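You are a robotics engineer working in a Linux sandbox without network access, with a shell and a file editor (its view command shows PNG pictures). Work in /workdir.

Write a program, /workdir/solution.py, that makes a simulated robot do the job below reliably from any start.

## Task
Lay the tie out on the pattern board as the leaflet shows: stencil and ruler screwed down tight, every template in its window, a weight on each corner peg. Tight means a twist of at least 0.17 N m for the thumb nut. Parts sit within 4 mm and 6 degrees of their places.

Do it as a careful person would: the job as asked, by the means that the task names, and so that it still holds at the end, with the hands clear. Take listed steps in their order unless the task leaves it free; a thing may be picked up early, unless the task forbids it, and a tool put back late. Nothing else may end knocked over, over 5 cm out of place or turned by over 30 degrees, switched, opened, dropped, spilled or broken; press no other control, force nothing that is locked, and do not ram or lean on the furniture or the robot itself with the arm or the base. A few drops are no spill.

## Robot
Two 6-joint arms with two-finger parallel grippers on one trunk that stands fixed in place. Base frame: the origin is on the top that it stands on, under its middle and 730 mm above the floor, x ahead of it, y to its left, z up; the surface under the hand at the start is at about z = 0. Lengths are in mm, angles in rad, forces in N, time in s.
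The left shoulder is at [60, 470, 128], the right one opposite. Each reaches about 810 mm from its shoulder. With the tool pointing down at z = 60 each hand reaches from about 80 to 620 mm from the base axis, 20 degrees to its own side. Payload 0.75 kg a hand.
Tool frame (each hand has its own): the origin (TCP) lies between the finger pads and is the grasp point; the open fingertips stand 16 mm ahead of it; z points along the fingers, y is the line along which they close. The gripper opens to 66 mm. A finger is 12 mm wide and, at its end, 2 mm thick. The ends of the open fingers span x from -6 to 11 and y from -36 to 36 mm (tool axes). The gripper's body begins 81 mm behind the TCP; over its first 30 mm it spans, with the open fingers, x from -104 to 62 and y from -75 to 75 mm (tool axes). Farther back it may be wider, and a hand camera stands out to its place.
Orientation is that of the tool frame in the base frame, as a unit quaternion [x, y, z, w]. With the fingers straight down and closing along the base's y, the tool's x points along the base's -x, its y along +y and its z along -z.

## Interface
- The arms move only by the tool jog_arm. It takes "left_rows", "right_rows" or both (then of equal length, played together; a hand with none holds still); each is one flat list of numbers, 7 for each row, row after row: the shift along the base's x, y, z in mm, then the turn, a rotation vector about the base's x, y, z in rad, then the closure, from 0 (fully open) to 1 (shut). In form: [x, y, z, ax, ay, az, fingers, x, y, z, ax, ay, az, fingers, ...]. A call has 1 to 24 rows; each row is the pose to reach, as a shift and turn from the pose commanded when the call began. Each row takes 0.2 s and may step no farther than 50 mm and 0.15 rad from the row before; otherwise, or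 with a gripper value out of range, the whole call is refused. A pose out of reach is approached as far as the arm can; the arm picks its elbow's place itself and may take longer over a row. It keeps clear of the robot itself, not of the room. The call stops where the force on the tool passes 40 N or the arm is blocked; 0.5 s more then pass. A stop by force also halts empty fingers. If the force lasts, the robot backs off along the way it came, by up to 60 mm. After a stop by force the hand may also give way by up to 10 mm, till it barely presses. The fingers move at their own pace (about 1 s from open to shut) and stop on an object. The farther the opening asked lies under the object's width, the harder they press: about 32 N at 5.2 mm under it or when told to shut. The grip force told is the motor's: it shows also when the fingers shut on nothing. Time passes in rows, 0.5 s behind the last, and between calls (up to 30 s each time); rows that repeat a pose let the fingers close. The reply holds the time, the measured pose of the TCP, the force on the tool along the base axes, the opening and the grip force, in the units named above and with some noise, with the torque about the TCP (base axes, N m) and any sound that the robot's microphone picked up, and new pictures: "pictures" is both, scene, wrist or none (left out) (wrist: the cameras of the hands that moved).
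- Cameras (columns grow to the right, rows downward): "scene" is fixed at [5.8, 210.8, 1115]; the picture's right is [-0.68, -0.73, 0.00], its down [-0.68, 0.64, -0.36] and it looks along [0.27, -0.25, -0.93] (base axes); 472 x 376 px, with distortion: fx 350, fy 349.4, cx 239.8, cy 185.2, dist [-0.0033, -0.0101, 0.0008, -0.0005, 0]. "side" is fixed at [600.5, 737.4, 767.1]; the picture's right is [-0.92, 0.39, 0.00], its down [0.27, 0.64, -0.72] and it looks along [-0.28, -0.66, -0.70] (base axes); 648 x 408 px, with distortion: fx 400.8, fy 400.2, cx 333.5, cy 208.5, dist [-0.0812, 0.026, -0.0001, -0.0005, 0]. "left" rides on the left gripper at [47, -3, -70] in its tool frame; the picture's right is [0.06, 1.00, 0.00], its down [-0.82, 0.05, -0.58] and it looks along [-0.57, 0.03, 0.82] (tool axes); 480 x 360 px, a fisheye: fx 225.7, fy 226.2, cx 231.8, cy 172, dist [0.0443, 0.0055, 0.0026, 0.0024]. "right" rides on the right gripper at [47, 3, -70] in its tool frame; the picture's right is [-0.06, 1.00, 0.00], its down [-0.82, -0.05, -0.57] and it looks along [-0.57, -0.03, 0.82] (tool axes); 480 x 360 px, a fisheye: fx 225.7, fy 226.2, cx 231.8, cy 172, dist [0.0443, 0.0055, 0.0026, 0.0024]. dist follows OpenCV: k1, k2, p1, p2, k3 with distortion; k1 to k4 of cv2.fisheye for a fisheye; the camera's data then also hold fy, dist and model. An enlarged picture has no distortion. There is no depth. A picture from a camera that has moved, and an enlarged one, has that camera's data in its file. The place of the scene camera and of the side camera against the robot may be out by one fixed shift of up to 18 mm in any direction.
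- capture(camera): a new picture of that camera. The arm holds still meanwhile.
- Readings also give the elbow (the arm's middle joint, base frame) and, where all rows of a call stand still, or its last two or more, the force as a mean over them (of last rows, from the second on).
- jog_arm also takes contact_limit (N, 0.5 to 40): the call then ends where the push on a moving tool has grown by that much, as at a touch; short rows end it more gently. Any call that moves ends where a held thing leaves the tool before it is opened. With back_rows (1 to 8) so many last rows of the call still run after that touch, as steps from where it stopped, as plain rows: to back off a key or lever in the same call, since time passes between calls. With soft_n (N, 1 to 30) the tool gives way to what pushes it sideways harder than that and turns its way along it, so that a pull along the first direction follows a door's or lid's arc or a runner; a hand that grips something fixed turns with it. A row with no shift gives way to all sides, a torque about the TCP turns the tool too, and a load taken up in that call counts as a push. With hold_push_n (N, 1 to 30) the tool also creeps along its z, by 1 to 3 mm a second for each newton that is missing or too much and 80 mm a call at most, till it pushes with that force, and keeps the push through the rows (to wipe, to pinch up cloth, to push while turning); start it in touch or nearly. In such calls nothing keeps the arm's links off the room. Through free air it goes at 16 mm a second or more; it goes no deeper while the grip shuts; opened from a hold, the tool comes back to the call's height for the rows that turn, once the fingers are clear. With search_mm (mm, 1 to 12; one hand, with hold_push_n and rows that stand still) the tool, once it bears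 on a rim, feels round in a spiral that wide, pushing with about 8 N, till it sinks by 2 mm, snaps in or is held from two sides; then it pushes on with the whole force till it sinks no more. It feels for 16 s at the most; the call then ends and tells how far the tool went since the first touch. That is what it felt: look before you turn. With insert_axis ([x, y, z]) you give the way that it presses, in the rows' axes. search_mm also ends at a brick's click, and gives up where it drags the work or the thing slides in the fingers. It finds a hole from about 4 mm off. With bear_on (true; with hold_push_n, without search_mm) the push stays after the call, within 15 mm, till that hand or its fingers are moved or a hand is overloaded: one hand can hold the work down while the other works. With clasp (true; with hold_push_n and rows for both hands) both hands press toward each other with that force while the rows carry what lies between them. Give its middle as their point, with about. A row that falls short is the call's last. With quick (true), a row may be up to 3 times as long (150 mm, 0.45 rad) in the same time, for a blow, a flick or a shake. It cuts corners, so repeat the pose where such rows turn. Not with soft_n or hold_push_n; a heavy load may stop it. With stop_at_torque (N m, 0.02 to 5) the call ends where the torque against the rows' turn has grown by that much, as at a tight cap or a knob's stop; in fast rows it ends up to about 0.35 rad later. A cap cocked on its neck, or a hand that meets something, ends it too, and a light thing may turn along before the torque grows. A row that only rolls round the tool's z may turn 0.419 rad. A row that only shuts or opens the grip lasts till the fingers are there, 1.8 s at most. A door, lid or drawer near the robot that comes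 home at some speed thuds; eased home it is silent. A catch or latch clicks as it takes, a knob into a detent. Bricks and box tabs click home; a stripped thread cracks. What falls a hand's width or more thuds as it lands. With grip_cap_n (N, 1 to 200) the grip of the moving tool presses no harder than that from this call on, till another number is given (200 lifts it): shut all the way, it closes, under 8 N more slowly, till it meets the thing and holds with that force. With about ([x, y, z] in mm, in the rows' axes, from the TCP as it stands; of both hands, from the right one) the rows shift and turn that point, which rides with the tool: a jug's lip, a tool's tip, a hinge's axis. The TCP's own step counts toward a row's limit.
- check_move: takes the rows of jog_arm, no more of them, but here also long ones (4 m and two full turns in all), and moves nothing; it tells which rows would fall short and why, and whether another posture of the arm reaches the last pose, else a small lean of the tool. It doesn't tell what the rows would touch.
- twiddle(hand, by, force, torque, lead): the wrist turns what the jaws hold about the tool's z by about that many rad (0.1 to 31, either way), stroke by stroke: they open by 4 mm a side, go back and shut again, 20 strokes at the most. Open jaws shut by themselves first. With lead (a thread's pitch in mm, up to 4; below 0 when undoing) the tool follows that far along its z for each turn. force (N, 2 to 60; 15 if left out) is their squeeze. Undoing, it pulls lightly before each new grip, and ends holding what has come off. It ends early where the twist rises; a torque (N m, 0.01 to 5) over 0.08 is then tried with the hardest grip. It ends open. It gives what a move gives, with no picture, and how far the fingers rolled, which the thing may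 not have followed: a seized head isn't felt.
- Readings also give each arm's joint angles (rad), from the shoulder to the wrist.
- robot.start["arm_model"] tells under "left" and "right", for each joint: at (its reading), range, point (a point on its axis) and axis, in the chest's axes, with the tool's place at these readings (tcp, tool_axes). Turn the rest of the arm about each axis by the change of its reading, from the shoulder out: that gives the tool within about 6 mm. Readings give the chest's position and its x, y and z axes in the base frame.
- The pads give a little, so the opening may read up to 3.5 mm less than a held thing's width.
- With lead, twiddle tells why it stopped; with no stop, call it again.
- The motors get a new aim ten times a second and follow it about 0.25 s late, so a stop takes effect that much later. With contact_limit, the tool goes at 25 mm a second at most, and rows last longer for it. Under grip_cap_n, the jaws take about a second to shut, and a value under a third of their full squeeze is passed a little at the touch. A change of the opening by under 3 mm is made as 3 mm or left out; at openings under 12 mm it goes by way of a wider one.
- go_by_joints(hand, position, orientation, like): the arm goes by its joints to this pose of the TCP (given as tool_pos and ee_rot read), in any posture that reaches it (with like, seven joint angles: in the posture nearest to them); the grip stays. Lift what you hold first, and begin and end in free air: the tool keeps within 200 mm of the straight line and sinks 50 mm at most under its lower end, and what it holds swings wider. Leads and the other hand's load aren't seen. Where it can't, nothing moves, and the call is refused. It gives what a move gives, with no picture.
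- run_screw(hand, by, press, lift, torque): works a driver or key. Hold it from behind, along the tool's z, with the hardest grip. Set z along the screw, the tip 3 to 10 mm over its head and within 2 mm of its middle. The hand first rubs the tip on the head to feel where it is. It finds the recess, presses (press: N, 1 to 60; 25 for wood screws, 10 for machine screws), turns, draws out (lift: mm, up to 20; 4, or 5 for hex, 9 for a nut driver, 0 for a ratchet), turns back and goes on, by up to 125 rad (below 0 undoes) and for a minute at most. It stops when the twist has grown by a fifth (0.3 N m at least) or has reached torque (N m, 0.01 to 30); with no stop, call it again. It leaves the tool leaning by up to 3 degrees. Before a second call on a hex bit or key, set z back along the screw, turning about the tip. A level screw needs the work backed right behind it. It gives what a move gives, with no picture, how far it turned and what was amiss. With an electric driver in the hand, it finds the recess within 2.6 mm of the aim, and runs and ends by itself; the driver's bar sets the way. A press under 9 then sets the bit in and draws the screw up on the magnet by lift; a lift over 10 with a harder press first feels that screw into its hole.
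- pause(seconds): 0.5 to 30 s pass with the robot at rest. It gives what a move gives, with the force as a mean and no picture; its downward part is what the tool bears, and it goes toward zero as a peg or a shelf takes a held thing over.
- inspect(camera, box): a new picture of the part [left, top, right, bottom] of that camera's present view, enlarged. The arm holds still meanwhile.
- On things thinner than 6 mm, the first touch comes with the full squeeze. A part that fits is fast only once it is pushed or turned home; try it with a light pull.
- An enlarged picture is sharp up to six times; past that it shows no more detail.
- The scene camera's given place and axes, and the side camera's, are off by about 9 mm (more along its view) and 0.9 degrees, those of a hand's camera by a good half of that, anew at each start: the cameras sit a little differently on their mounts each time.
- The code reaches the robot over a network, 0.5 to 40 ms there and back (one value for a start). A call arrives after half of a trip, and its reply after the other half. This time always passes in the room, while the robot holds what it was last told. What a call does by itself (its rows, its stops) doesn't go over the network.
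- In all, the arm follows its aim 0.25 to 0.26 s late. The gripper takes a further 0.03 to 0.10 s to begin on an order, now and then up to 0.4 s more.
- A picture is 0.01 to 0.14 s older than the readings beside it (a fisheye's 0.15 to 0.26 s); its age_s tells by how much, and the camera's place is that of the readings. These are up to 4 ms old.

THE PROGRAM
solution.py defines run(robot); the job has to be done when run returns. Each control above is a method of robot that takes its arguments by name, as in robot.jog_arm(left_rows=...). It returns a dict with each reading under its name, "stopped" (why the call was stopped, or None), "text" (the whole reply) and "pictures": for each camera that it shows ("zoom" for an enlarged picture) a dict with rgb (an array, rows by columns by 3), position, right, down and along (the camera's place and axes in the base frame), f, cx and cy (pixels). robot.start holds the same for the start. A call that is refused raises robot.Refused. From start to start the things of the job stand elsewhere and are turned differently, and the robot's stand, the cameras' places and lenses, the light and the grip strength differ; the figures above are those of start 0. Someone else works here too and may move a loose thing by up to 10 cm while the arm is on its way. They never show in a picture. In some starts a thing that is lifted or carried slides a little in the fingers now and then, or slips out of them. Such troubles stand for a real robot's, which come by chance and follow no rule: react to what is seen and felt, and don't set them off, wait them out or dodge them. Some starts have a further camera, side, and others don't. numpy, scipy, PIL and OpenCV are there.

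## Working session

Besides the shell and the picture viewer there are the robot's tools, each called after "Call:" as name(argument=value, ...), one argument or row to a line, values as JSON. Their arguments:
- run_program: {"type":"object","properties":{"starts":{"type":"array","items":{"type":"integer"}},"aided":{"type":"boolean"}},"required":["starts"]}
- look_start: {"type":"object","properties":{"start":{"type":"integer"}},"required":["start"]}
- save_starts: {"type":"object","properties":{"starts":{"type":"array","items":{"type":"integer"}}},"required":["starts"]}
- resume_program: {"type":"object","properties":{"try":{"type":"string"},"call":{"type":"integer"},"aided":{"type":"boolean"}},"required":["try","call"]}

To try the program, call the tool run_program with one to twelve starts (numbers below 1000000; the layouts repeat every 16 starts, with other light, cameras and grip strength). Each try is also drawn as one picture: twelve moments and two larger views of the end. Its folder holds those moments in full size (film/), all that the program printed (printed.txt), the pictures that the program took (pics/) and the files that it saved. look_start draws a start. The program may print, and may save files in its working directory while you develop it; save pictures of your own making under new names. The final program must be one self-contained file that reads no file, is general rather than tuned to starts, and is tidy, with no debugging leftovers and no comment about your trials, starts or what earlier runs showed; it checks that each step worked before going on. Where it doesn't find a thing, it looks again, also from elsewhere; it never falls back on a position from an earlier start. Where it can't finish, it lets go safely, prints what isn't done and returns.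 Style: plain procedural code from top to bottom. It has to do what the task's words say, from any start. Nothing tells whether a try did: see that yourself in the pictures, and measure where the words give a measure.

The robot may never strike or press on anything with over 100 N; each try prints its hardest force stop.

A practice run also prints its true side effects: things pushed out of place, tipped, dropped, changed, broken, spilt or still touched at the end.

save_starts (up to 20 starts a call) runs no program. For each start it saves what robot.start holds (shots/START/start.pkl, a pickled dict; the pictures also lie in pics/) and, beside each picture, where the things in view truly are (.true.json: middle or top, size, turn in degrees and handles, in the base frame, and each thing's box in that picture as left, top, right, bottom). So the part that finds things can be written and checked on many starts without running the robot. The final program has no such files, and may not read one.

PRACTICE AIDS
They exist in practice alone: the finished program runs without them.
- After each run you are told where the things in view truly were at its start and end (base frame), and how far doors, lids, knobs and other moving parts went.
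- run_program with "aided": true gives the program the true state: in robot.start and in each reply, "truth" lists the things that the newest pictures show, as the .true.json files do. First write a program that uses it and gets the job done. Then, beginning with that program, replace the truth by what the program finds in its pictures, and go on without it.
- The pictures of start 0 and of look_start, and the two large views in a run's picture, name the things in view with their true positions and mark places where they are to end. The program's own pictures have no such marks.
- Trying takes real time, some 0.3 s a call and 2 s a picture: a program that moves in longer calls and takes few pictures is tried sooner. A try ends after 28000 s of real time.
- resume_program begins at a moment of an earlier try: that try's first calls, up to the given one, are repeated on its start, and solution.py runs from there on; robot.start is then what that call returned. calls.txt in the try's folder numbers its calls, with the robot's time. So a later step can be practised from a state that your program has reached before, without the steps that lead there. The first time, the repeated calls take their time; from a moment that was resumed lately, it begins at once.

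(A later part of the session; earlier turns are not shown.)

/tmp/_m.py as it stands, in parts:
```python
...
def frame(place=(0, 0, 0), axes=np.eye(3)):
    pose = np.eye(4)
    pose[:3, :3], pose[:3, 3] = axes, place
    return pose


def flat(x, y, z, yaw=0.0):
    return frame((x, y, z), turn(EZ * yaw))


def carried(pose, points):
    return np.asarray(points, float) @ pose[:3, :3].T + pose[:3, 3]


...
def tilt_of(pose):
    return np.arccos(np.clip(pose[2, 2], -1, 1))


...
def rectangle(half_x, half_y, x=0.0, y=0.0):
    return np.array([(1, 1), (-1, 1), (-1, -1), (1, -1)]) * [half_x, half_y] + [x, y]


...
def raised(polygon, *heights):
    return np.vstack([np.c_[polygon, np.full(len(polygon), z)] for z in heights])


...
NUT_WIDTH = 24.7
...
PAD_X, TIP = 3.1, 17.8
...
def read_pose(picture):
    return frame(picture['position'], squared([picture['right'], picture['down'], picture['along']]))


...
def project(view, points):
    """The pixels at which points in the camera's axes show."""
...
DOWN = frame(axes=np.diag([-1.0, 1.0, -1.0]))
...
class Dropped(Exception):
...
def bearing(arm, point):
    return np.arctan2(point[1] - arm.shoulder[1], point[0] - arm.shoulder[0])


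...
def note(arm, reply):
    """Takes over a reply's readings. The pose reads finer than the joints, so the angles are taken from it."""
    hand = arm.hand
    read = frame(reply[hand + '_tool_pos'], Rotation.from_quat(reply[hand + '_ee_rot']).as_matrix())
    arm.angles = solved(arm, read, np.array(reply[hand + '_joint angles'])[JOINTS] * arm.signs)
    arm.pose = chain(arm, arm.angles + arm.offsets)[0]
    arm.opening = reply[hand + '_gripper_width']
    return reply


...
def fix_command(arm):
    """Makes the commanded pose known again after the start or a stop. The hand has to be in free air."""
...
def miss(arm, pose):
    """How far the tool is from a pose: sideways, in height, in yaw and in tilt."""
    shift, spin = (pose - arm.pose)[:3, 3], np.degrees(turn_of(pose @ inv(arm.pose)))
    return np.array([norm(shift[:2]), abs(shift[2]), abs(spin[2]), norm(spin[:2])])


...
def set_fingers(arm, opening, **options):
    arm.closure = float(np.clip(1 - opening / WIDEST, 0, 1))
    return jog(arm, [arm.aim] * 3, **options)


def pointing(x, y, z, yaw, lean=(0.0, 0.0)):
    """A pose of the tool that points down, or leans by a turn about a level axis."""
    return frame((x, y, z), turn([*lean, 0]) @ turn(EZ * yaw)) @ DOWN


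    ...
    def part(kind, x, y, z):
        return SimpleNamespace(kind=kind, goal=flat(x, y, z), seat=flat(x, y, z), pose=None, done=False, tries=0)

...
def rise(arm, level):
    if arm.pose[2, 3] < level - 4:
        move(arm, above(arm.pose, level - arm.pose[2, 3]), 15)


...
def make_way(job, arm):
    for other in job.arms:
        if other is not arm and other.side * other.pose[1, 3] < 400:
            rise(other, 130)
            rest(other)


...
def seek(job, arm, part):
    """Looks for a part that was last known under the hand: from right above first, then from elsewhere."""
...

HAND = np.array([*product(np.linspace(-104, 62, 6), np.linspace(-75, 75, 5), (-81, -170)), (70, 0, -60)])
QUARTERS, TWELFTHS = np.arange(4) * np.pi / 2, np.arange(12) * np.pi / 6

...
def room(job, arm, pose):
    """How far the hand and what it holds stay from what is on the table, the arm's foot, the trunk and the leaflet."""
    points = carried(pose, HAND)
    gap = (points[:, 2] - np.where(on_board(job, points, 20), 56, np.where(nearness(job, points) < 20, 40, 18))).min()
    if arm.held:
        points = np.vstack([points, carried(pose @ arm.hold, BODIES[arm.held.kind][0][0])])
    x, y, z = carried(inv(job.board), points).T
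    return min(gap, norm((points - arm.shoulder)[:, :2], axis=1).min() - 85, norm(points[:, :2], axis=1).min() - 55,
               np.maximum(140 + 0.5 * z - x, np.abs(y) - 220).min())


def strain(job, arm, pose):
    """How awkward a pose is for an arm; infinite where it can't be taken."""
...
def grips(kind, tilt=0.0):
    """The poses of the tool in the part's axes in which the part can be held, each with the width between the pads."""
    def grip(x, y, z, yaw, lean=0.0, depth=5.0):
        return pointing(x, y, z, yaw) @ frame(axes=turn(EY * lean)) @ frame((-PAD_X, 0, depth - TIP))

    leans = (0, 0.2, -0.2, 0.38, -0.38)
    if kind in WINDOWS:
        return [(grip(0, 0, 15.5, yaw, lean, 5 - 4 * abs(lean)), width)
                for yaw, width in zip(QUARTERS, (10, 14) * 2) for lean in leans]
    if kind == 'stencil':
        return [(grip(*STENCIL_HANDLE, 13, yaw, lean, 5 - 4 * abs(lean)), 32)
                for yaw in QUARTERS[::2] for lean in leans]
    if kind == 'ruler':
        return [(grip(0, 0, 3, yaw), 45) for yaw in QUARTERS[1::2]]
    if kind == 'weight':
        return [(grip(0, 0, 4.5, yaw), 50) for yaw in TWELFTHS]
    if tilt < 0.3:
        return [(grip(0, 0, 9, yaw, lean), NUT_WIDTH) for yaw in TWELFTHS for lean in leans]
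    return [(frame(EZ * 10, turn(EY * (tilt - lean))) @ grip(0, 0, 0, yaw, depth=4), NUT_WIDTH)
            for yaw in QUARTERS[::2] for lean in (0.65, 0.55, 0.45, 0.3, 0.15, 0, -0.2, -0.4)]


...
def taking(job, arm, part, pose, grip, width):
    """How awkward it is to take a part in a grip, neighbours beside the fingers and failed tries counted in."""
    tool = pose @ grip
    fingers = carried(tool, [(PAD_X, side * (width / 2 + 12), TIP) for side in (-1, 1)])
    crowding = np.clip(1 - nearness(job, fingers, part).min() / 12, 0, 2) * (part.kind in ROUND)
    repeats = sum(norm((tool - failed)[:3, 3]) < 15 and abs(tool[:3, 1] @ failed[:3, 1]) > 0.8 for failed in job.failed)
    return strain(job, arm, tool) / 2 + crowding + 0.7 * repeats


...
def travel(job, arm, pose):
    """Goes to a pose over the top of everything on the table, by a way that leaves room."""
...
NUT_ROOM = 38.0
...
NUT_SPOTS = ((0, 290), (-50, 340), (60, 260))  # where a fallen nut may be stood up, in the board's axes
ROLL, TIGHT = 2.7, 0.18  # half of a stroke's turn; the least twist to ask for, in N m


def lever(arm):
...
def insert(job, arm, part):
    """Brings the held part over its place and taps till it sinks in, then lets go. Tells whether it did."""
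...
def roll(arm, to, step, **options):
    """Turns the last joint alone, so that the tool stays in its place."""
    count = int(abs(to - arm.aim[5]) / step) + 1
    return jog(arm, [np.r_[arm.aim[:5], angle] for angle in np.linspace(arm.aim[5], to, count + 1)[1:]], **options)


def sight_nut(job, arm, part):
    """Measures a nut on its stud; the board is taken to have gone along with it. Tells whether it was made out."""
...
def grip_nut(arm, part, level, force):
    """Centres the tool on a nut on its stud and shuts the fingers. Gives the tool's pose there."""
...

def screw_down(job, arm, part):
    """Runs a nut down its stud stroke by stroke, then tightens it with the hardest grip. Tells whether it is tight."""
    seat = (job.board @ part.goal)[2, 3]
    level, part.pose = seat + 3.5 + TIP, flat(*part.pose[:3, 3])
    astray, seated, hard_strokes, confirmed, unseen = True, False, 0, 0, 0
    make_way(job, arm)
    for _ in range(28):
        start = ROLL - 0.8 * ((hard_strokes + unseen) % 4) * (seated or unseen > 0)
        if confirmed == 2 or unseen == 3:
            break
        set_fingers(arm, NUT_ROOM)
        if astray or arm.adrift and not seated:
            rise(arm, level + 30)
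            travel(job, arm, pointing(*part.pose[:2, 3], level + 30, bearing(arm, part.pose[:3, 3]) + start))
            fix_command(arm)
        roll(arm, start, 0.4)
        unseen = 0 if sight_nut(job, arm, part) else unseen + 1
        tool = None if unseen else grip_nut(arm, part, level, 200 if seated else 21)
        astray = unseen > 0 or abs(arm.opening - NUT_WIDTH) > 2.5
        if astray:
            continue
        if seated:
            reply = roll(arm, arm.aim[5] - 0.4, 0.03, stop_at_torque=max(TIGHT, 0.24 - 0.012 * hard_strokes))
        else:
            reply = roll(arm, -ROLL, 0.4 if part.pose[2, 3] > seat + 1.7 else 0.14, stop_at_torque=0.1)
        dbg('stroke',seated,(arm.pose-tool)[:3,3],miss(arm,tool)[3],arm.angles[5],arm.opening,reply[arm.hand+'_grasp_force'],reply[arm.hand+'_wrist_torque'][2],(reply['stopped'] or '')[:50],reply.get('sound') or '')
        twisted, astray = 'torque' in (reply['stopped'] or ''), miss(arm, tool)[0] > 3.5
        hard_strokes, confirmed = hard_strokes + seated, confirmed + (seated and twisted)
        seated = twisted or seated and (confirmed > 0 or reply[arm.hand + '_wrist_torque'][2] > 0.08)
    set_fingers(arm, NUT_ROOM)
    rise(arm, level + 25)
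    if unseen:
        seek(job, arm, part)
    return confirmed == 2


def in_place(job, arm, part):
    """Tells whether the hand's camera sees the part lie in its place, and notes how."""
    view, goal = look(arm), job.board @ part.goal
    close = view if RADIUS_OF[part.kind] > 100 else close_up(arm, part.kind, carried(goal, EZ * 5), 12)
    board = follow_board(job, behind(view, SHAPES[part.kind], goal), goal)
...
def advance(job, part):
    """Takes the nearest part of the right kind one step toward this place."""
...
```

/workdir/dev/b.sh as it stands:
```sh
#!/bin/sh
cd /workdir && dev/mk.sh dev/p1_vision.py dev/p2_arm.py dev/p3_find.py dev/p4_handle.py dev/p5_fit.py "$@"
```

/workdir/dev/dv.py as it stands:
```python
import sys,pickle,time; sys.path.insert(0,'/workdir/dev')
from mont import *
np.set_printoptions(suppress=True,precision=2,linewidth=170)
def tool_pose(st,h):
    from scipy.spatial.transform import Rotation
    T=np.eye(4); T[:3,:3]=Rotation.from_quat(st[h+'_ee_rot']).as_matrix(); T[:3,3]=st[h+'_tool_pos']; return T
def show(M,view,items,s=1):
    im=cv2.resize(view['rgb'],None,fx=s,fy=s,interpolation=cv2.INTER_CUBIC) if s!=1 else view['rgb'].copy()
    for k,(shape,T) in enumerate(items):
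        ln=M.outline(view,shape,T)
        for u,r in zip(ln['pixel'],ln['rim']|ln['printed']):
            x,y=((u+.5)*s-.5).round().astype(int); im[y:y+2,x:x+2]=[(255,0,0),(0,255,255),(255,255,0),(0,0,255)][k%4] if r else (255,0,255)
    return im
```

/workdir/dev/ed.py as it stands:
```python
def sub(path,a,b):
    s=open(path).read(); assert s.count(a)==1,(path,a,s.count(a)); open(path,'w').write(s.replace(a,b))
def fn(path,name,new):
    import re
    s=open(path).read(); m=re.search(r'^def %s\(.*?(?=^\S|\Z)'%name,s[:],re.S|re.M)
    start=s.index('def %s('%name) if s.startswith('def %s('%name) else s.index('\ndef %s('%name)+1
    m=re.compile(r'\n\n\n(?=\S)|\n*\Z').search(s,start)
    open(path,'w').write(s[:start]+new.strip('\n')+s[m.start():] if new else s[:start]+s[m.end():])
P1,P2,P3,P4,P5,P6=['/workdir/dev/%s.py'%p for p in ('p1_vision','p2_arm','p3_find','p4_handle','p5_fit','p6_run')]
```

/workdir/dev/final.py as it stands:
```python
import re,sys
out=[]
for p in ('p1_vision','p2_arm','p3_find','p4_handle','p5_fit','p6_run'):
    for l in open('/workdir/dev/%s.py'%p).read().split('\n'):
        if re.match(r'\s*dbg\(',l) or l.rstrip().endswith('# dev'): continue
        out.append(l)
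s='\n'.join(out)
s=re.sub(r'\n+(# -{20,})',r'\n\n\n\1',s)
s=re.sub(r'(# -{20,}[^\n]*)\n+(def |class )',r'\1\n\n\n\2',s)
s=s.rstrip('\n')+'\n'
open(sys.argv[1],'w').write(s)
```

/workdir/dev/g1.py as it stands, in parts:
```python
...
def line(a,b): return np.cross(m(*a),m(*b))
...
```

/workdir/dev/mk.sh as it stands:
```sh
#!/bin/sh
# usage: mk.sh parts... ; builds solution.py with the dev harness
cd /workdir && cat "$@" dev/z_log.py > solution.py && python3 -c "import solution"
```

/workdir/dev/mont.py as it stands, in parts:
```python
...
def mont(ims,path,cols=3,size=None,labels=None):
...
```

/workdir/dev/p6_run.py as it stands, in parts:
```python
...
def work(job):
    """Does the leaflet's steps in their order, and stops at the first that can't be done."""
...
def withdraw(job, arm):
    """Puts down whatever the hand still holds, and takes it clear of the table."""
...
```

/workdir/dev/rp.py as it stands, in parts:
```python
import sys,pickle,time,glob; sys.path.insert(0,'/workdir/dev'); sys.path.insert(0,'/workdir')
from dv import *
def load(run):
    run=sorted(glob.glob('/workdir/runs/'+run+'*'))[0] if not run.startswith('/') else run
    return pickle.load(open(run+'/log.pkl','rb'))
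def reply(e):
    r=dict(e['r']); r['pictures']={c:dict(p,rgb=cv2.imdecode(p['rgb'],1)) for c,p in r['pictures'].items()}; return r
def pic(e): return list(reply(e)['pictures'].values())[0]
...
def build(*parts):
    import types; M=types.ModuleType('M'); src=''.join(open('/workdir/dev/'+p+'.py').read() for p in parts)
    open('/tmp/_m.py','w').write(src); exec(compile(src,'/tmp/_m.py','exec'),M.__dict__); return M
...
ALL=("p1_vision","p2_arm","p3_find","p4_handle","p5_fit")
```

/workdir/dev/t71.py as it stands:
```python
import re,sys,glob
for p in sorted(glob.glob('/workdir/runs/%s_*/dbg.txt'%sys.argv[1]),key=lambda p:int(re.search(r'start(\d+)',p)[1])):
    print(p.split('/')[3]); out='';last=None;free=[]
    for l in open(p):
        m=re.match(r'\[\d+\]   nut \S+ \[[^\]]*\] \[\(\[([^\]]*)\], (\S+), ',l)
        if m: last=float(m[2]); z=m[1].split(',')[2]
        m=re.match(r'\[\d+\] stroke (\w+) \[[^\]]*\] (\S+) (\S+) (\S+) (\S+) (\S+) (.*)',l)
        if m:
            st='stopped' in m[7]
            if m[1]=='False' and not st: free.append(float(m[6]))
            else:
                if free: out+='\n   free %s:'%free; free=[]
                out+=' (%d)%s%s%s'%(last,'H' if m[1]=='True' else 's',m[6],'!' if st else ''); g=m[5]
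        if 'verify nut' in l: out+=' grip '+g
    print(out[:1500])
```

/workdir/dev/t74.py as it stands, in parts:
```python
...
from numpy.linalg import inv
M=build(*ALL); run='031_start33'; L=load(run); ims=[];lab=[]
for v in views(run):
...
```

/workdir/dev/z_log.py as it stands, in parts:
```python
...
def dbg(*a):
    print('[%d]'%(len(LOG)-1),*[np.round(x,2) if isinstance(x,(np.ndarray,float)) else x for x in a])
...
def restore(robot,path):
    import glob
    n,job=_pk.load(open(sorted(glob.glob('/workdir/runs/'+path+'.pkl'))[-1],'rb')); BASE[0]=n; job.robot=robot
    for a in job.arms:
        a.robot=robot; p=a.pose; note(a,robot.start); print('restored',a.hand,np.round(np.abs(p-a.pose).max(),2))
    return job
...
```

View /workdir/v/a1.png

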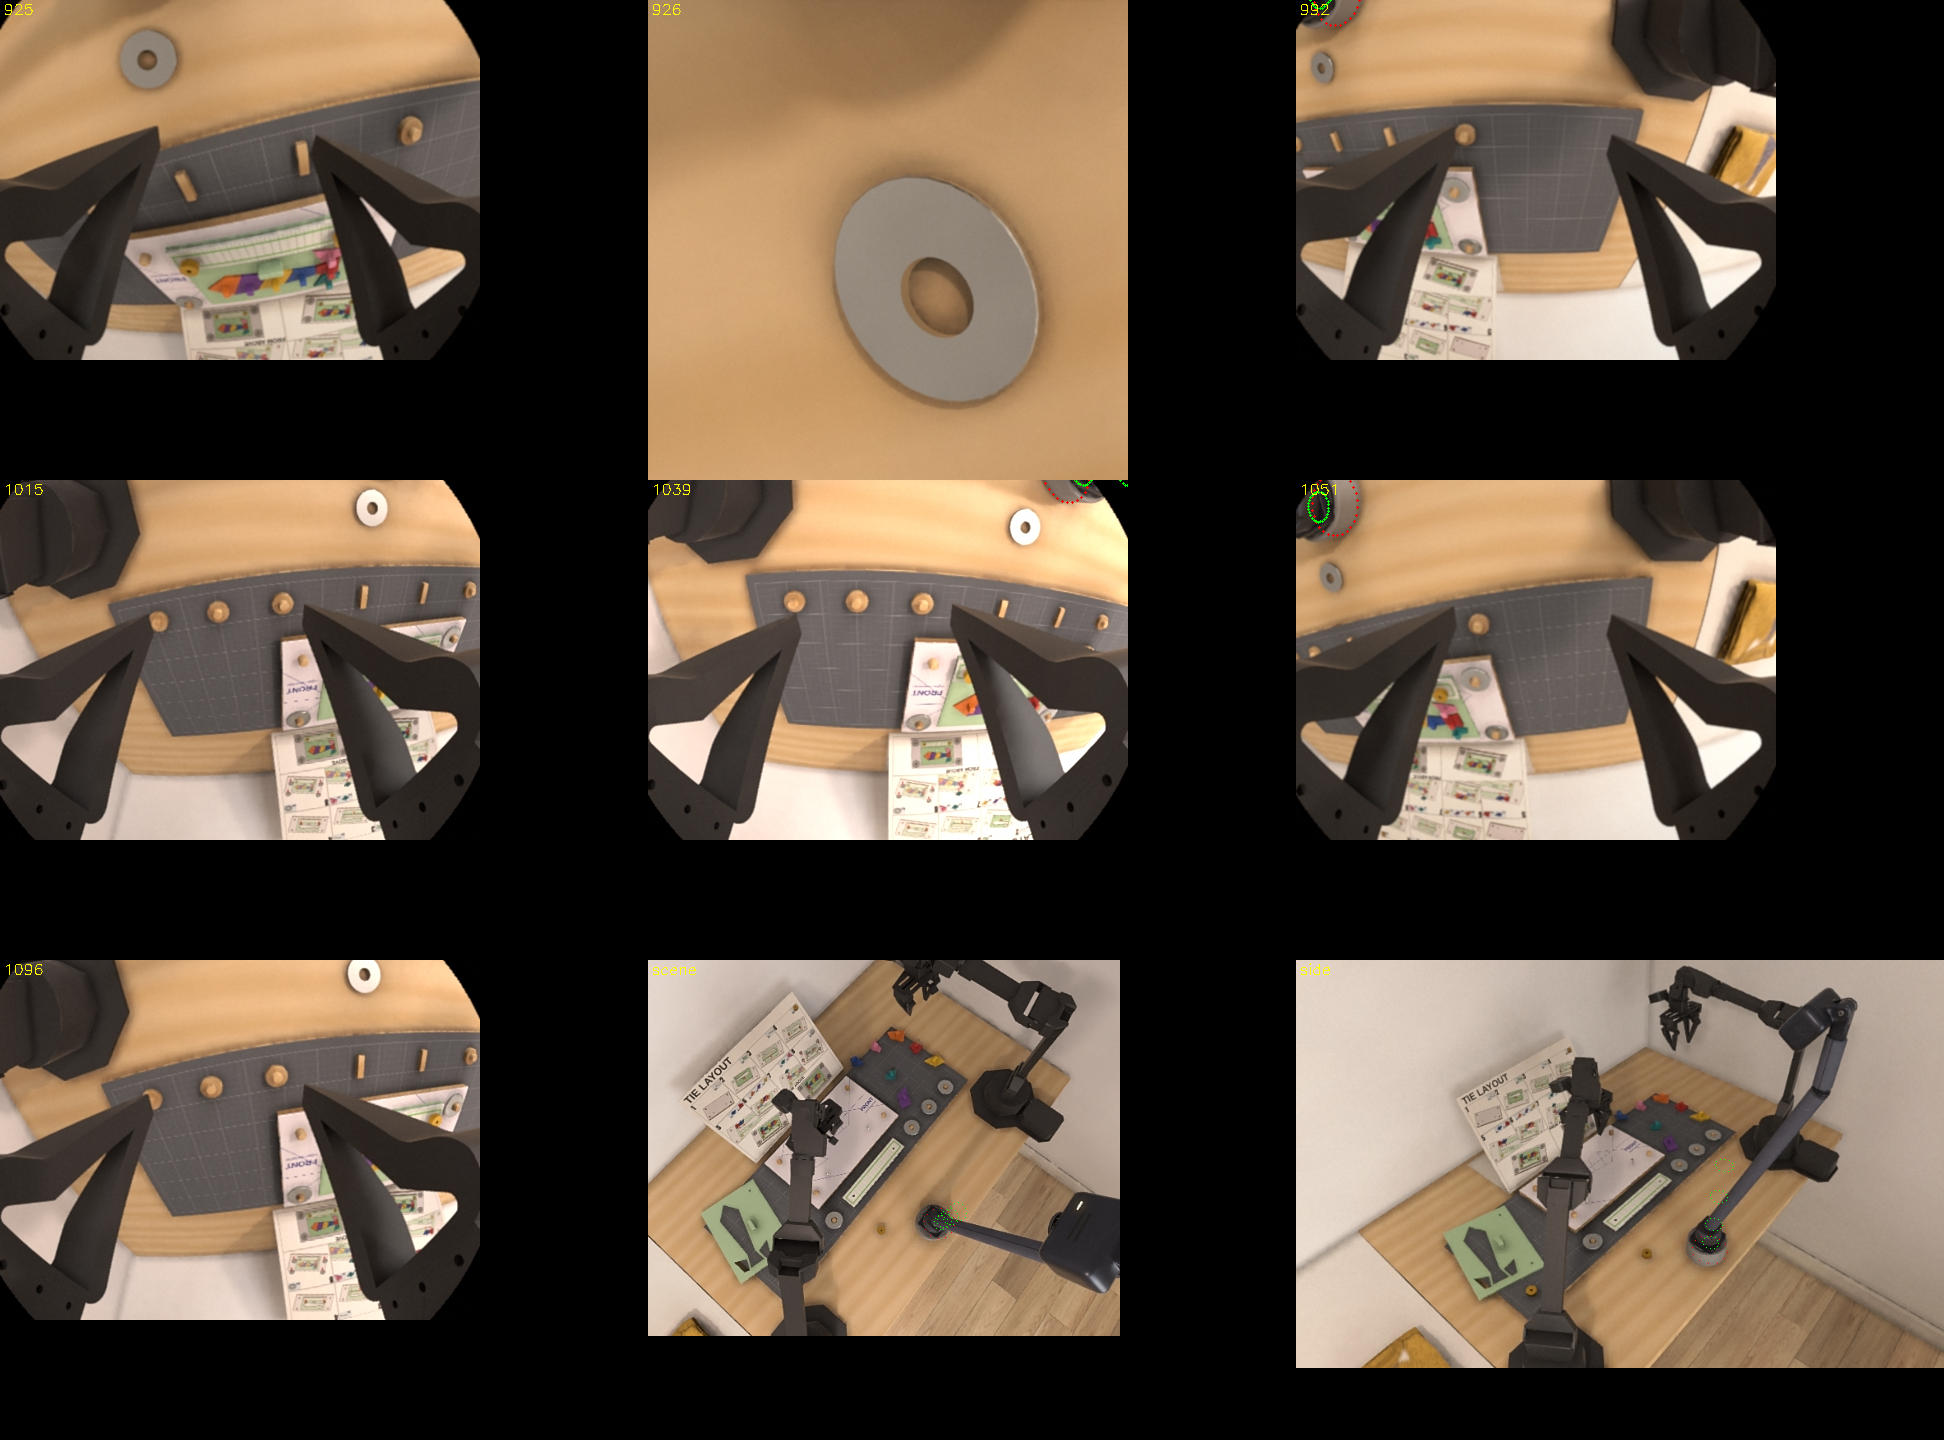

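```bash
cd /workdir; cat > dev/t75.py <<'EOF'
import sys; sys.path.insert(0,'/workdir/dev')
from rp import *
import numpy as np, pickle
from numpy.linalg import inv
from scipy.spatial.transform import Rotation as R
M=build(*ALL); ims=[];lab=[]
for s in ('031_start33','031_start30','031_start28','031_start38'):
    r=reply(load(s)[0])
    for cam in ('scene','side'):
        if cam not in r['pictures']: continue
        P=r['pictures'][cam]
        for h in ('left','right'):
            T=M.frame(r[h+'_tool_pos'],R.from_quat(r[h+'_ee_rot']).as_matrix())
            q=M.project(P,M.carried(inv(M.read_pose(P))@T,M.raised(M.rectangle(83,75,-21),-95)))
            c=q.mean(0).astype(int)
            if c.min()<45 or c[0]>P['rgb'].shape[1]-45 or c[1]>P['rgb'].shape[0]-45: continue
            big=np.pad(P['rgb'],((70,70),(70,70),(0,0)))[c[1]:c[1]+140,c[0]:c[0]+140]
            im=cv2.resize((255*(big/255.)**0.55).astype(np.uint8),None,fx=3,fy=3,interpolation=cv2.INTER_CUBIC)
            qq=((q-c+70.5)*3).astype(np.int32); cv2.polylines(im,[qq],True,(255,0,0),1); cv2.line(im,tuple(map(int,qq[0])),tuple(map(int,qq[3])),(0,255,0),1)
            ims.append(im); lab.append(s[4:]+cam+h)
mont(ims[:8],'/workdir/v/a1.png',4,None,lab)
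EOF
python3 dev/t75.py
```

```text
(no output)
```

View /workdir/v/a1.png

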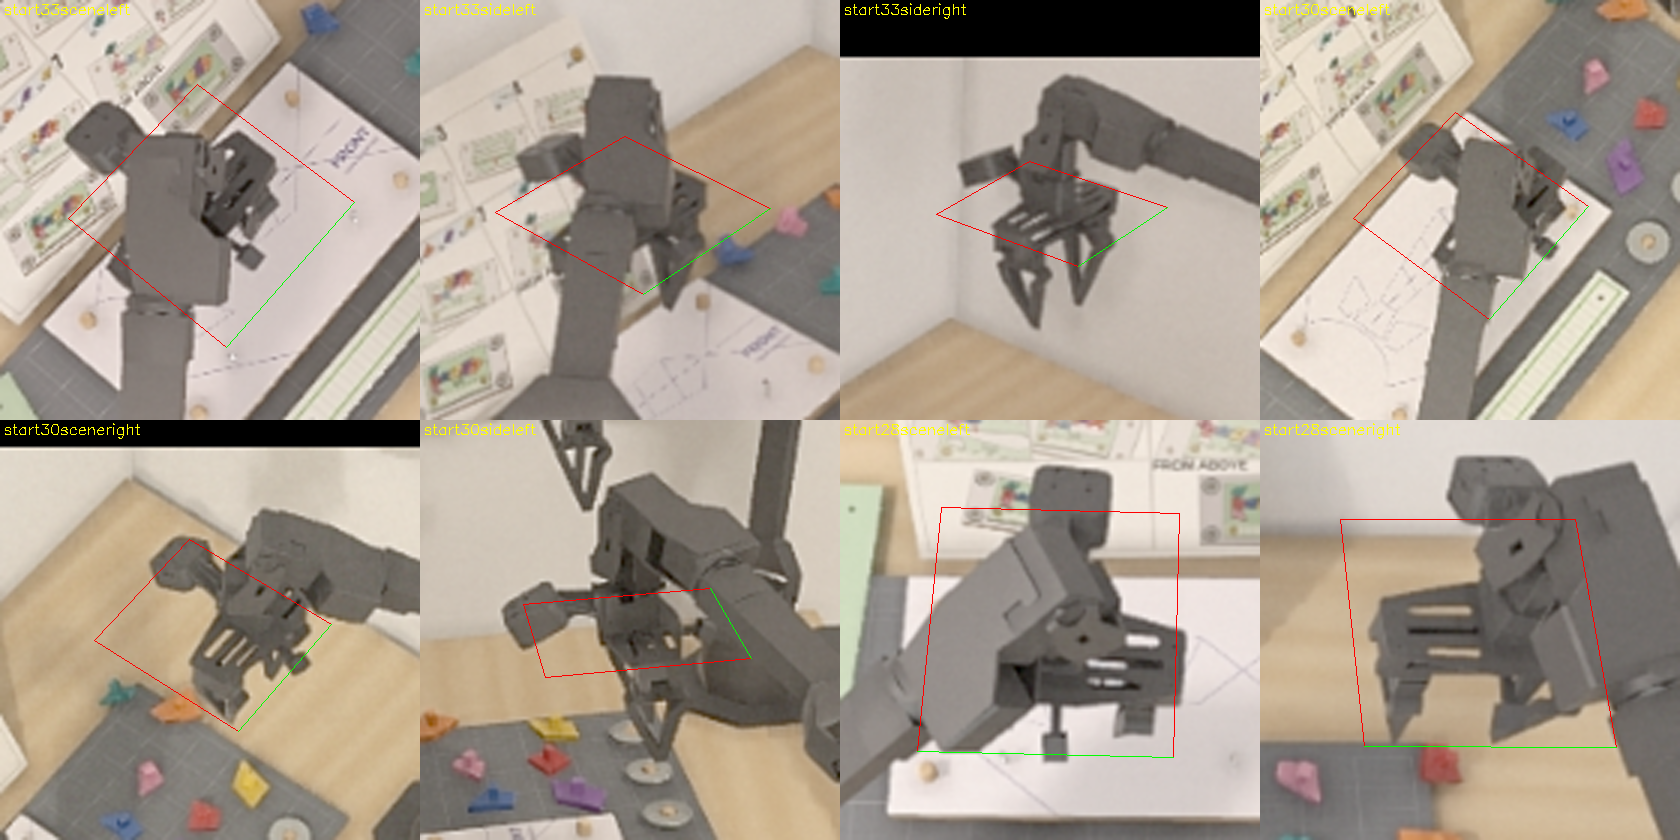

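```bash
cd /workdir/dev && cat > t76.py <<'EOF'
import sys; sys.path.insert(0,'/workdir/dev')
from rp import *
import numpy as np
M=build(*ALL); n,job=pickle.load(open('/workdir/runs/031_start33/cp_p14.pkl','rb'))
for p in job.parts: p.pose=None
def feas(kind,x,y,yaw):
    z=9 if 180<x<530 and abs(y)<470 else 0
    pose=M.flat(x,y,z,yaw); best=9e9
    for arm in job.arms:
        if np.hypot(x-arm.shoulder[0],y-arm.shoulder[1])>680: continue
        for g,w in M.grips(kind):
            if M.strain(job,arm,pose@g)<np.inf: return True
    return False
for kind,yaws,r in (('weight',[0],25),('nut',[0],13),('red',[0,.4,.8,1.2],25)):
    print(kind)
    for x in range(20,221,20):
        print('%3d'%x,''.join('#' if np.hypot(x,y)<47+r or np.hypot(x-60,abs(y)-470)<90+r else '.1234'[sum(not feas(kind,x,y,a) for a in yaws)] for y in range(0,541,20)))
EOF
python3 t76.py > /tmp/before.txt
cat > /tmp/e3.py <<'EOF'
import sys; sys.path.insert(0,'/workdir/dev')
from ed import *
sub(P4,"""HAND = np.array([*product(np.linspace(-104, 62, 6), np.linspace(-75, 75, 5), (-81, -170)), (70, 0, -60)])
""","""# Points on the hand in the tool frame: its rail, the bracket on one side and the camera on the other.
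HAND = np.array([*product((-40, -2, 35), np.linspace(-75, 75, 7), (-81, -170)),
                 *product((-104, -72), (-30, 0, 30), (-81, -170)), *product([66], (-10, 10), (-60, -90))])
""")
sub(P4,"norm(points[:, :2], axis=1).min() - 55,","norm(points[:, :2], axis=1).min() - 48,")
sub(P4,"""        return [(grip(0, 0, 4.5, yaw), 50) for yaw in TWELFTHS]
""","""        return [(grip(0, 0, 4.5, yaw, lean, 5 - 5 * abs(lean)), 50) for yaw in TWELFTHS for lean in leans]
""")
sub(P4,"""    return strain(job, arm, tool) / 2 + crowding + 0.7 * repeats
""","""    shallow = 20 * tilt_of(grip @ DOWN) * (part.kind == 'weight')
    return strain(job, arm, tool) / 2 + crowding + shallow + 0.7 * repeats
""")
sub(P4,'''"""How awkward it is to take a part in a grip, neighbours beside the fingers and failed tries counted in."""''',
 '''"""How awkward it is to take a part in a grip. Near neighbours, a lean on a thin rim and failed tries count too."""''')
fn(P5,'screw_down','''
def screw_down(job, arm, part):
    """Runs a nut down its stud stroke by stroke, then tightens it with the hardest grip. Tells whether it got there.

    The nut is tight once it has stood up to the asked twist twice. A weak grip slips round it before that; each such
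    stroke still takes it a little farther, so a long series of them is made.
    """
    seat = (job.board @ part.goal)[2, 3]
    level, part.pose = seat + 3.5 + TIP, flat(*part.pose[:3, 3])
    astray, seated, hard_strokes, confirmed, slack, unseen = True, False, 0, 0, 0, 0
    make_way(job, arm)
    for _ in range(2 * MOST_HARD_STROKES):
        start = ROLL - 0.8 * ((hard_strokes + unseen) % 4) * (seated or unseen > 0)
        if confirmed == 2 or hard_strokes == MOST_HARD_STROKES or unseen == 3:
            break
        set_fingers(arm, NUT_ROOM)
        if astray or arm.adrift and not seated:
            rise(arm, level + 30)
            travel(job, arm, pointing(*part.pose[:2, 3], level + 30, bearing(arm, part.pose[:3, 3]) + start))
            fix_command(arm)
        roll(arm, start, 0.4)
        unseen = 0 if sight_nut(job, arm, part) else unseen + 1
        tool = None if unseen else grip_nut(arm, part, level, 200 if seated else 21)
        astray = unseen > 0 or abs(arm.opening - NUT_WIDTH) > 2.5
        if astray:
            continue
        if seated:
            reply = roll(arm, arm.aim[5] - 0.4, 0.03, stop_at_torque=max(TIGHT, 0.24 - 0.012 * hard_strokes))
        else:
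            reply = roll(arm, -ROLL, 0.4 if part.pose[2, 3] > seat + 1.7 else 0.14, stop_at_torque=0.1)
        dbg('stroke',seated,(arm.pose-tool)[:3,3],miss(arm,tool)[3],arm.angles[5],arm.opening,reply[arm.hand+'_grasp_force'],reply[arm.hand+'_wrist_torque'][2],(reply['stopped'] or '')[:50],reply.get('sound') or '')
        twisted, astray = 'torque' in (reply['stopped'] or ''), miss(arm, tool)[0] > 3.5
        slack = 0 if twisted or confirmed or reply[arm.hand + '_wrist_torque'][2] > 0.09 else slack + seated
        hard_strokes, confirmed = hard_strokes + seated, confirmed + (seated and twisted)
        seated = seated or twisted
        if slack == 2:
            seated, hard_strokes, slack = False, 0, 0
    set_fingers(arm, NUT_ROOM)
    rise(arm, level + 25)
    if unseen:
        seek(job, arm, part)
    if confirmed < 2 and hard_strokes == MOST_HARD_STROKES:
        print('A thumb nut is as tight as the fingers can turn it; they slip before its twist can be confirmed.')
    return confirmed == 2 or hard_strokes == MOST_HARD_STROKES
''')
sub(P5,"""ROLL, TIGHT = 2.7, 0.18  # half of a stroke's turn; the least twist to ask for, in N m
""","""ROLL, TIGHT = 2.7, 0.18  # half of a stroke's turn; the least twist to ask for, in N m
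MOST_HARD_STROKES = 28
""")
EOF
python3 /tmp/e3.py; python3 t76.py > /tmp/after.txt; paste /tmp/before.txt /tmp/after.txt
```

```text
weight	weight
 20 ####11...........11#########	 20 ####...............#########
 40 ###111...........1##########	 40 ###1..............##########
 60 ##1111..........11##########	 60 ##1...............##########
 80 11111............1##########	 80 ..................##########
100 1111.............11#########	100 ...................#########
120 1................11#########	120 ...................#########
140 ..................11########	140 ....................########
160 ..................111######1	160 .....................######.
180 ...................111111111	180 ............................
200 .....................111111.	200 ............................
220 ............................	220 ............................
nut	nut
 20 ###11.............1#########	 20 ###1...............#########
 40 ###1..............1#########	 40 ###1..............1#########
 60 1111..............1#########	 60 111...............1#########
 80 11................1#########	 80 ..................1#########
100 ..................1#########	100 ...................#########
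120 ...................1########	120 ...................1########
140 ....................1######1	140 ....................1######1
160 .....................11##11.	160 .....................11##11.
180 ............................	180 ............................
200 ............................	200 ............................
220 ............................	220 ............................
red	red
 20 ####4.............2#########	 20 ####..............2#########
 40 ###421............##########	 40 ###41.............##########
 60 ##4311...........1##########	 60 ##3...............##########
 80 442...............##########	 80 2.................##########
100 1.................2#########	100 ..................2#########
120 ..................1#########	120 ...................#########
140 ...................1########	140 ....................########
160 ...................12######2	160 .....................######.
180 .....................111111.	180 ............................
200 ............................	200 ............................
220 ............................	220 ............................
```

```bash
cd /workdir; cat dev/p6_run.py > dev/e19.py; cat >> dev/e19.py <<'EOF'

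def run(robot):
    job=restore(robot,'031_start33/cp_p14')
    work(job)
    for arm in job.arms: withdraw(job,arm)
    print([p.kind for p in job.parts if not p.done])
EOF
dev/b.sh dev/e19.py
```

```text
(no output)
```

Call:
resume_program(
  try="031_start33",
  call=981,
)

```text
start 33: the program ran to its end; ended at 1454 s after 87 calls; force stops 0; side effects: none; picture: runs/033_start33/film.png
truly, at the start (base frame, mm): pattern board middle [395.0, -10.0, 28.0], turned -90.0 degrees; tie stencil middle [409.0, 354.0, 21.0], turned -15.0 degrees; guide ruler middle [230.0, -10.0, 20.0], turned -90.0 degrees; knot template middle [396.0, -434.0, 21.0], turned -3.0 degrees; upper blade template middle [520.0, -265.0, 20.0], turned 155.0 degrees; middle blade template middle [314.0, -434.0, 21.0], turned 2.0 degrees; lower blade template middle [310.0, -260.0, 21.0], turned -100.0 degrees; tip template middle [470.0, -434.0, 21.0], turned 161.0 degrees; collar template middle [501.0, -349.0, 21.0], turned 5.0 degrees; collar template middle [394.0, -300.0, 21.0], turned -126.0 degrees; pattern weight middle [228.0, 175.0, 20.0], turned -90.0 degrees; pattern weight middle [228.0, -195.0, 20.0], turned -90.0 degrees; pattern weight middle [228.0, -285.0, 20.0], turned -90.0 degrees; pattern weight middle [228.0, -375.0, 20.0], turned -90.0 degrees; thumb nut middle [103.0, 110.0, 8.0], turned 139.0 degrees; thumb nut middle [237.0, 376.0, 17.0], turned -104.0 degrees
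truly, at the end (base frame, mm): pattern board middle [394.0, -10.0, 28.0], turned -90.0 degrees; tie stencil middle [393.0, -10.0, 37.0], turned -90.0 degrees; guide ruler middle [330.0, -10.0, 31.0], turned -90.0 degrees; knot template middle [415.0, 71.0, 37.0], turned -90.0 degrees; upper blade template middle [416.0, 29.0, 37.0], turned -90.0 degrees; middle blade template middle [416.0, -8.0, 37.0], turned -90.0 degrees; lower blade template middle [416.0, -47.0, 37.0], turned -90.0 degrees; tip template middle [415.0, -83.0, 37.0], turned -90.0 degrees; collar template middle [378.0, 71.0, 37.0], turned -90.0 degrees; collar template middle [452.0, 71.0, 37.0], turned -90.0 degrees; pattern weight middle [468.0, 149.0, 28.0], turned -99.0 degrees; pattern weight middle [468.0, -169.0, 28.0], turned -22.0 degrees; pattern weight middle [318.0, -169.0, 28.0], turned -75.0 degrees; pattern weight middle [318.0, 147.0, 28.0], turned -163.0 degrees; thumb nut middle [331.0, 85.0, 41.0], turned 113.0 degrees; thumb nut middle [331.0, -105.0, 41.0], turned -30.0 degrees
[]
```

```bash
cd /workdir; grep -v 'press\|sighted' runs/033*/dbg.txt | cut -c1-200 | head -50
```

```text
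restored left 0.2
restored right 1.77
checkpoint p14 981
[8] spot weight [409.72  80.38  38.8 ] 0.02 3 0.02 30.77 [386.85  70.89  42.22]
[12] spot weight [ 99.9  -43.95  14.  ] 0.73 106 0.51 0.33 [ 98.66 -54.13  -0.05]
[12] INSTALL weight right 0.41 False 50 0.0
[17] locate weight 0.77 94 0.51 [ 97.56 -57.44  -0.59] [-1.1  -3.31 -0.54] 0.78
[20] at grip [1.31 0.39 0.06 0.66]
[21] closed 49.0 [1.03 0.09 0.07 0.69]
[25] hold 0.91 116 0.65 [ 0.12  0.41 -0.46] [ 0.18 -0.82 -0.03]
[28] hold 0.87 111 0.6 [ 0.12  0.42 -0.47] [-0.47 -0.62  0.01]
[30] tap 0 1 [ 0.76 -0.33 15.82] [ 0.43 -0.23 -0.34]
[34] down 1.87 [-0.63 -0.29  3.5 ]
[35] down -2 [-0.8  -0.61  0.91]
[41] verify weight True 0.64 0.88 76 0.64 [-1.16  0.2   1.01] [ 0.17  0.1  -0.43] 
[48] verify blue True 0.28 0.99 103 0.28 [ 0.28 -1.53  0.44] [-0.2   0.22 -0.04] 
[50] verify red True 0.32 0.76 128 0.32 [ 0.08 -0.84  1.25] [-0.18 -0.38  0.05] 
[52] verify teal True 0.4 0.98 112 0.4 [-0.05  0.73  0.82] [-0.21 -0.68 -0.17] 
[54] verify pink True 0.33 1.0 94 0.33 [0.08 0.52 1.16] [ 0.01  0.31 -0.26] 
[58] verify weight True 0.49 0.8 82 0.49 [0.51 0.1  0.52] [ 0.08 -0.12 -0.29] 
[62] verify weight True 0.37 0.61 57 0.37 [ 0.53 -1.38  0.78] [-0.17 -0.18 -0.12] 
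[68] verify orange True 0.37 0.88 134 0.37 [ 0.27  0.01 -0.11] [-0.09  0.31  0.08] 
[70] verify purple True 0.35 0.98 164 0.35 [-0.19 -0.29 -0.16] [ 0.1   0.18 -0.34] 
[74] verify yellow True 0.36 0.95 164 0.36 [-0.67 -0.7   0.3 ] [ 0.15  0.42 -0.28] 
[78] verify weight True 0.66 0.83 85 0.66 [-0.41 -0.61  0.73] [0.05 0.02 0.04] 
[82] verify weight True 0.51 0.82 81 0.51 [-0.73  0.38  0.25] [-0.29 -0.1  -0.06] 
[]
```

```bash
cd /workdir; cat dev/p6_run.py > dev/e19.py; cat >> dev/e19.py <<'EOF'

_grips=grips
def grips(kind,tilt=0.0):
    return [g for g in _grips(kind,tilt) if kind!='weight' or tilt_of(g[0]@DOWN)>0.3]
def review(job): pass
def run(robot):
    job=restore(robot,'031_start33/cp_p14')
    work(job)
    for arm in job.arms: withdraw(job,arm)
    print([p.kind for p in job.parts if not p.done])
EOF
dev/b.sh dev/e19.py
```

```text
(no output)
```

Call:
resume_program(
  try="031_start33",
  call=981,
)

```text
start 33: the program ran to its end; ended at 1420 s after 47 calls; force stops 0; side effects: none; picture: runs/034_start33/film.png
truly, at the start (base frame, mm): pattern board middle [395.0, -10.0, 28.0], turned -90.0 degrees; tie stencil middle [409.0, 354.0, 21.0], turned -15.0 degrees; guide ruler middle [230.0, -10.0, 20.0], turned -90.0 degrees; knot template middle [396.0, -434.0, 21.0], turned -3.0 degrees; upper blade template middle [520.0, -265.0, 20.0], turned 155.0 degrees; middle blade template middle [314.0, -434.0, 21.0], turned 2.0 degrees; lower blade template middle [310.0, -260.0, 21.0], turned -100.0 degrees; tip template middle [470.0, -434.0, 21.0], turned 161.0 degrees; collar template middle [501.0, -349.0, 21.0], turned 5.0 degrees; collar template middle [394.0, -300.0, 21.0], turned -126.0 degrees; pattern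 weight middle [228.0, 175.0, 20.0], turned -90.0 degrees; pattern weight middle [228.0, -195.0, 20.0], turned -90.0 degrees; pattern weight middle [228.0, -285.0, 20.0], turned -90.0 degrees; pattern weight middle [228.0, -375.0, 20.0], turned -90.0 degrees; thumb nut middle [103.0, 110.0, 8.0], turned 139.0 degrees; thumb nut middle [237.0, 376.0, 17.0], turned -104.0 degrees
truly, at the end (base frame, mm): pattern board middle [394.0, -10.0, 28.0], turned -90.0 degrees; tie stencil middle [393.0, -10.0, 37.0], turned -90.0 degrees; guide ruler middle [330.0, -10.0, 31.0], turned -90.0 degrees; knot template middle [415.0, 71.0, 37.0], turned -90.0 degrees; upper blade template middle [416.0, 29.0, 37.0], turned -90.0 degrees; middle blade template middle [416.0, -8.0, 37.0], turned -90.0 degrees; lower blade template middle [416.0, -47.0, 37.0], turned -90.0 degrees; tip template middle [415.0, -83.0, 37.0], turned -90.0 degrees; collar template middle [378.0, 71.0, 37.0], turned -90.0 degrees; collar template middle [452.0, 71.0, 37.0], turned -90.0 degrees; pattern weight middle [468.0, 149.0, 28.0], turned -99.0 degrees; pattern weight middle [468.0, -169.0, 28.0], turned -22.0 degrees; pattern weight middle [319.0, -169.0, 28.0], turned 48.0 degrees; pattern weight middle [318.0, 147.0, 28.0], turned -163.0 degrees; thumb nut middle [331.0, 85.0, 41.0], turned 113.0 degrees; thumb nut middle [331.0, -105.0, 41.0], turned -30.0 degrees
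[]
```

```bash
cd /workdir; grep -v 'press\|sighted' runs/034*/dbg.txt | cut -c1-200 | head -50
cat dev/p6_run.py > dev/e20.py; cat >> dev/e20.py <<'EOF'

def run(robot):
    job=restore(robot,'031_start36/cp_p2')
    for part in job.parts[2:4]:
        for i in range(8):
            if not part.done: advance(job,part)
    print([p.kind for p in job.parts if p.done])
EOF
dev/b.sh dev/e20.py
```

```text
restored left 0.1
restored right 1.87
checkpoint p14 981
[8] spot weight [410.04  79.71  38.8 ] 0.0 1 0.01 0.0 [429.05  61.71  24.8 ]
[12] spot weight [100.08 -44.29  14.  ] 0.72 103 0.47 0.29 [ 98.96 -55.24  -0.2 ]
[12] INSTALL weight right 9.58 False 50 21.77
[17] locate weight 0.92 96 0.56 [ 97.79 -57.54  -0.94] [-1.17 -2.3  -0.74] 0.47
[20] at grip [0.67 0.56 0.14 0.32]
[21] closed 48.3 [0.27 0.41 0.05 0.2 ]
[26] hold 0.96 92 0.7 [0.57 0.4  1.49] [-0.12 -0.02 -0.27]
[29] hold 0.97 94 0.72 [0.89 0.39 1.54] [ 0.07 -2.34 -0.11]
[31] tap 0 1 [ 0.56  0.83 15.49] [ 0.1   0.52 -0.17]
[34] down 3.0 [-0.38 -1.21  3.87]
[35] down -2 [ 0.03 -1.1   1.13]
[41] verify weight True 0.66 0.94 81 0.66 [ 0.32 -0.63 -0.86] [-0.18  0.03  0.06] 
[]
```

Call:
resume_program(
  try="031_start36",
  call=192,
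  aided=true,
)

```text
start 36: the program ran to its end; ended at 1062 s after 467 calls; force stops 0; side effects: none; picture: runs/035_start36/film.png
truly, at the start (base frame, mm): pattern board middle [395.0, -10.0, 28.0], turned -90.0 degrees; tie stencil middle [385.0, 374.0, 21.0], turned 90.0 degrees; guide ruler middle [230.0, -10.0, 20.0], turned -90.0 degrees; knot template middle [405.0, -357.0, 21.0], turned 32.0 degrees; upper blade template middle [504.0, -268.0, 21.0], turned -78.0 degrees; middle blade template middle [310.0, -408.0, 21.0], turned -80.0 degrees; lower blade template middle [310.0, -260.0, 21.0], turned -100.0 degrees; tip template middle [407.0, -444.0, 21.0], turned -105.0 degrees; collar template middle [524.0, -335.0, 19.0], turned 21.0 degrees; collar template middle [391.0, -265.0, 21.0], turned -75.0 degrees; pattern weight middle [228.0, 175.0, 20.0], turned -90.0 degrees; pattern weight middle [228.0, -195.0, 20.0], turned -90.0 degrees; pattern weight middle [228.0, -285.0, 20.0], turned -90.0 degrees; pattern weight middle [228.0, -375.0, 20.0], turned -90.0 degrees; thumb nut middle [81.0, 293.0, 8.0], turned 171.0 degrees; thumb nut middle [261.0, 390.0, 17.0], turned 60.0 degrees
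truly, at the end (base frame, mm): pattern board middle [389.0, -11.0, 28.0], turned -91.0 degrees; tie stencil middle [389.0, -10.0, 37.0], turned -91.0 degrees; guide ruler middle [326.0, -9.0, 31.0], turned -91.0 degrees; knot template middle [404.0, -357.0, 21.0], turned 32.0 degrees; upper blade template middle [504.0, -268.0, 21.0], turned -78.0 degrees; middle blade template middle [310.0, -408.0, 21.0], turned -80.0 degrees; lower blade template middle [310.0, -260.0, 21.0], turned -100.0 degrees; tip template middle [407.0, -444.0, 21.0], turned -105.0 degrees; collar template middle [527.0, -335.0, 18.0], turned 18.0 degrees; collar template middle [390.0, -265.0, 21.0], turned -75.0 degrees; pattern weight middle [228.0, 175.0, 20.0], turned -90.0 degrees; pattern weight middle [228.0, -195.0, 20.0], turned -90.0 degrees; pattern weight middle [228.0, -285.0, 20.0], turned -90.0 degrees; pattern weight middle [228.0, -375.0, 20.0], turned -90.0 degrees; thumb nut middle [325.0, -105.0, 41.0], turned -123.0 degrees; thumb nut middle [328.0, 85.0, 41.0], turned -30.0 degrees
['stencil', 'ruler', 'nut', 'nut']
```

```bash
cd /workdir; python3 dev/t71.py 035; grep 'thumb\|verify' runs/035*/dbg.txt | cut -c1-160
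```

```text
035_start36

   free [0.04, 0.07, 0.08, 0.03, 0.09, 0.09, 0.09]: (28)s-0.13! (-16)H0.24 (-20)H0.22 (-20)H0.29 (-21)H0.24 (-22)H0.23 (-22)H0.18 (-23)H0.2 (-23)H0.2 (-23)H0.23 (-24)H0.19 (-24)H0.23 (-25)H0.2 (-25)H0.16 (-25)H0.18 (-26)H0.19 (-26)H0.19 (-26)H0.18 (-27)H0.19 (-27)H0.16 (-27)H0.14 (-27)H0.15 (-28)H0.04 (-28)H0.15 (-28)H0.13 (-28)H0.12 (-29)H0.1 (-29)H0.18 (-29)H0.11 grip 19.6
   free [0.1, 0.05, 0.09, 0.06, 0.05, 0.04, 0.05]: (-101)s-0.18! (-112)H0.14 (-117)H0.13 (-118)H0.19 (-118)H0.2 (-119)H0.12 (-120)H0.1 (-120)H0.18 (-121)H-0.11! (-121)H0.16 (-121)H0.12 (-122)H0.14 (-122)H0.2 (-123)H0.07 (-123)H-0.09! grip 20.2
A thumb nut is as tight as the fingers can turn it; they slip before its twist can be confirmed.
[270] verify nut True 0.51 0.92 74 0.51 [ 1.   -0.61  0.58] [-0.1  -0.09  0.03] TRUE z 41 tilt 0
[467] verify nut True 0.49 0.92 74 0.49 [ 0.26 -0.24  0.58] [0.11 0.19 0.05] TRUE z 41 tilt 0
```

```bash
cd /workdir/dev && python3 - <<'EOF'
from ed import *
sub(P5,"print('A thumb nut is as tight as the fingers can turn it; they slip before its twist can be confirmed.')","print('The fingers slip round a thumb nut, so its twist could not be confirmed.')")
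EOF
python3 final.py /tmp/fin.py; awk 'length>120{print FNR": "length": "$0}' /tmp/fin.py; python3 /tmp/unused.py /tmp/fin.py; cp /tmp/unused.py unused.py
cd /workdir; dev/b.sh dev/p6_run.py
```

```text
unused def run
undefined []
no docstring ['joined', 'placed', 'board_shape', 'inside', 'run']
```

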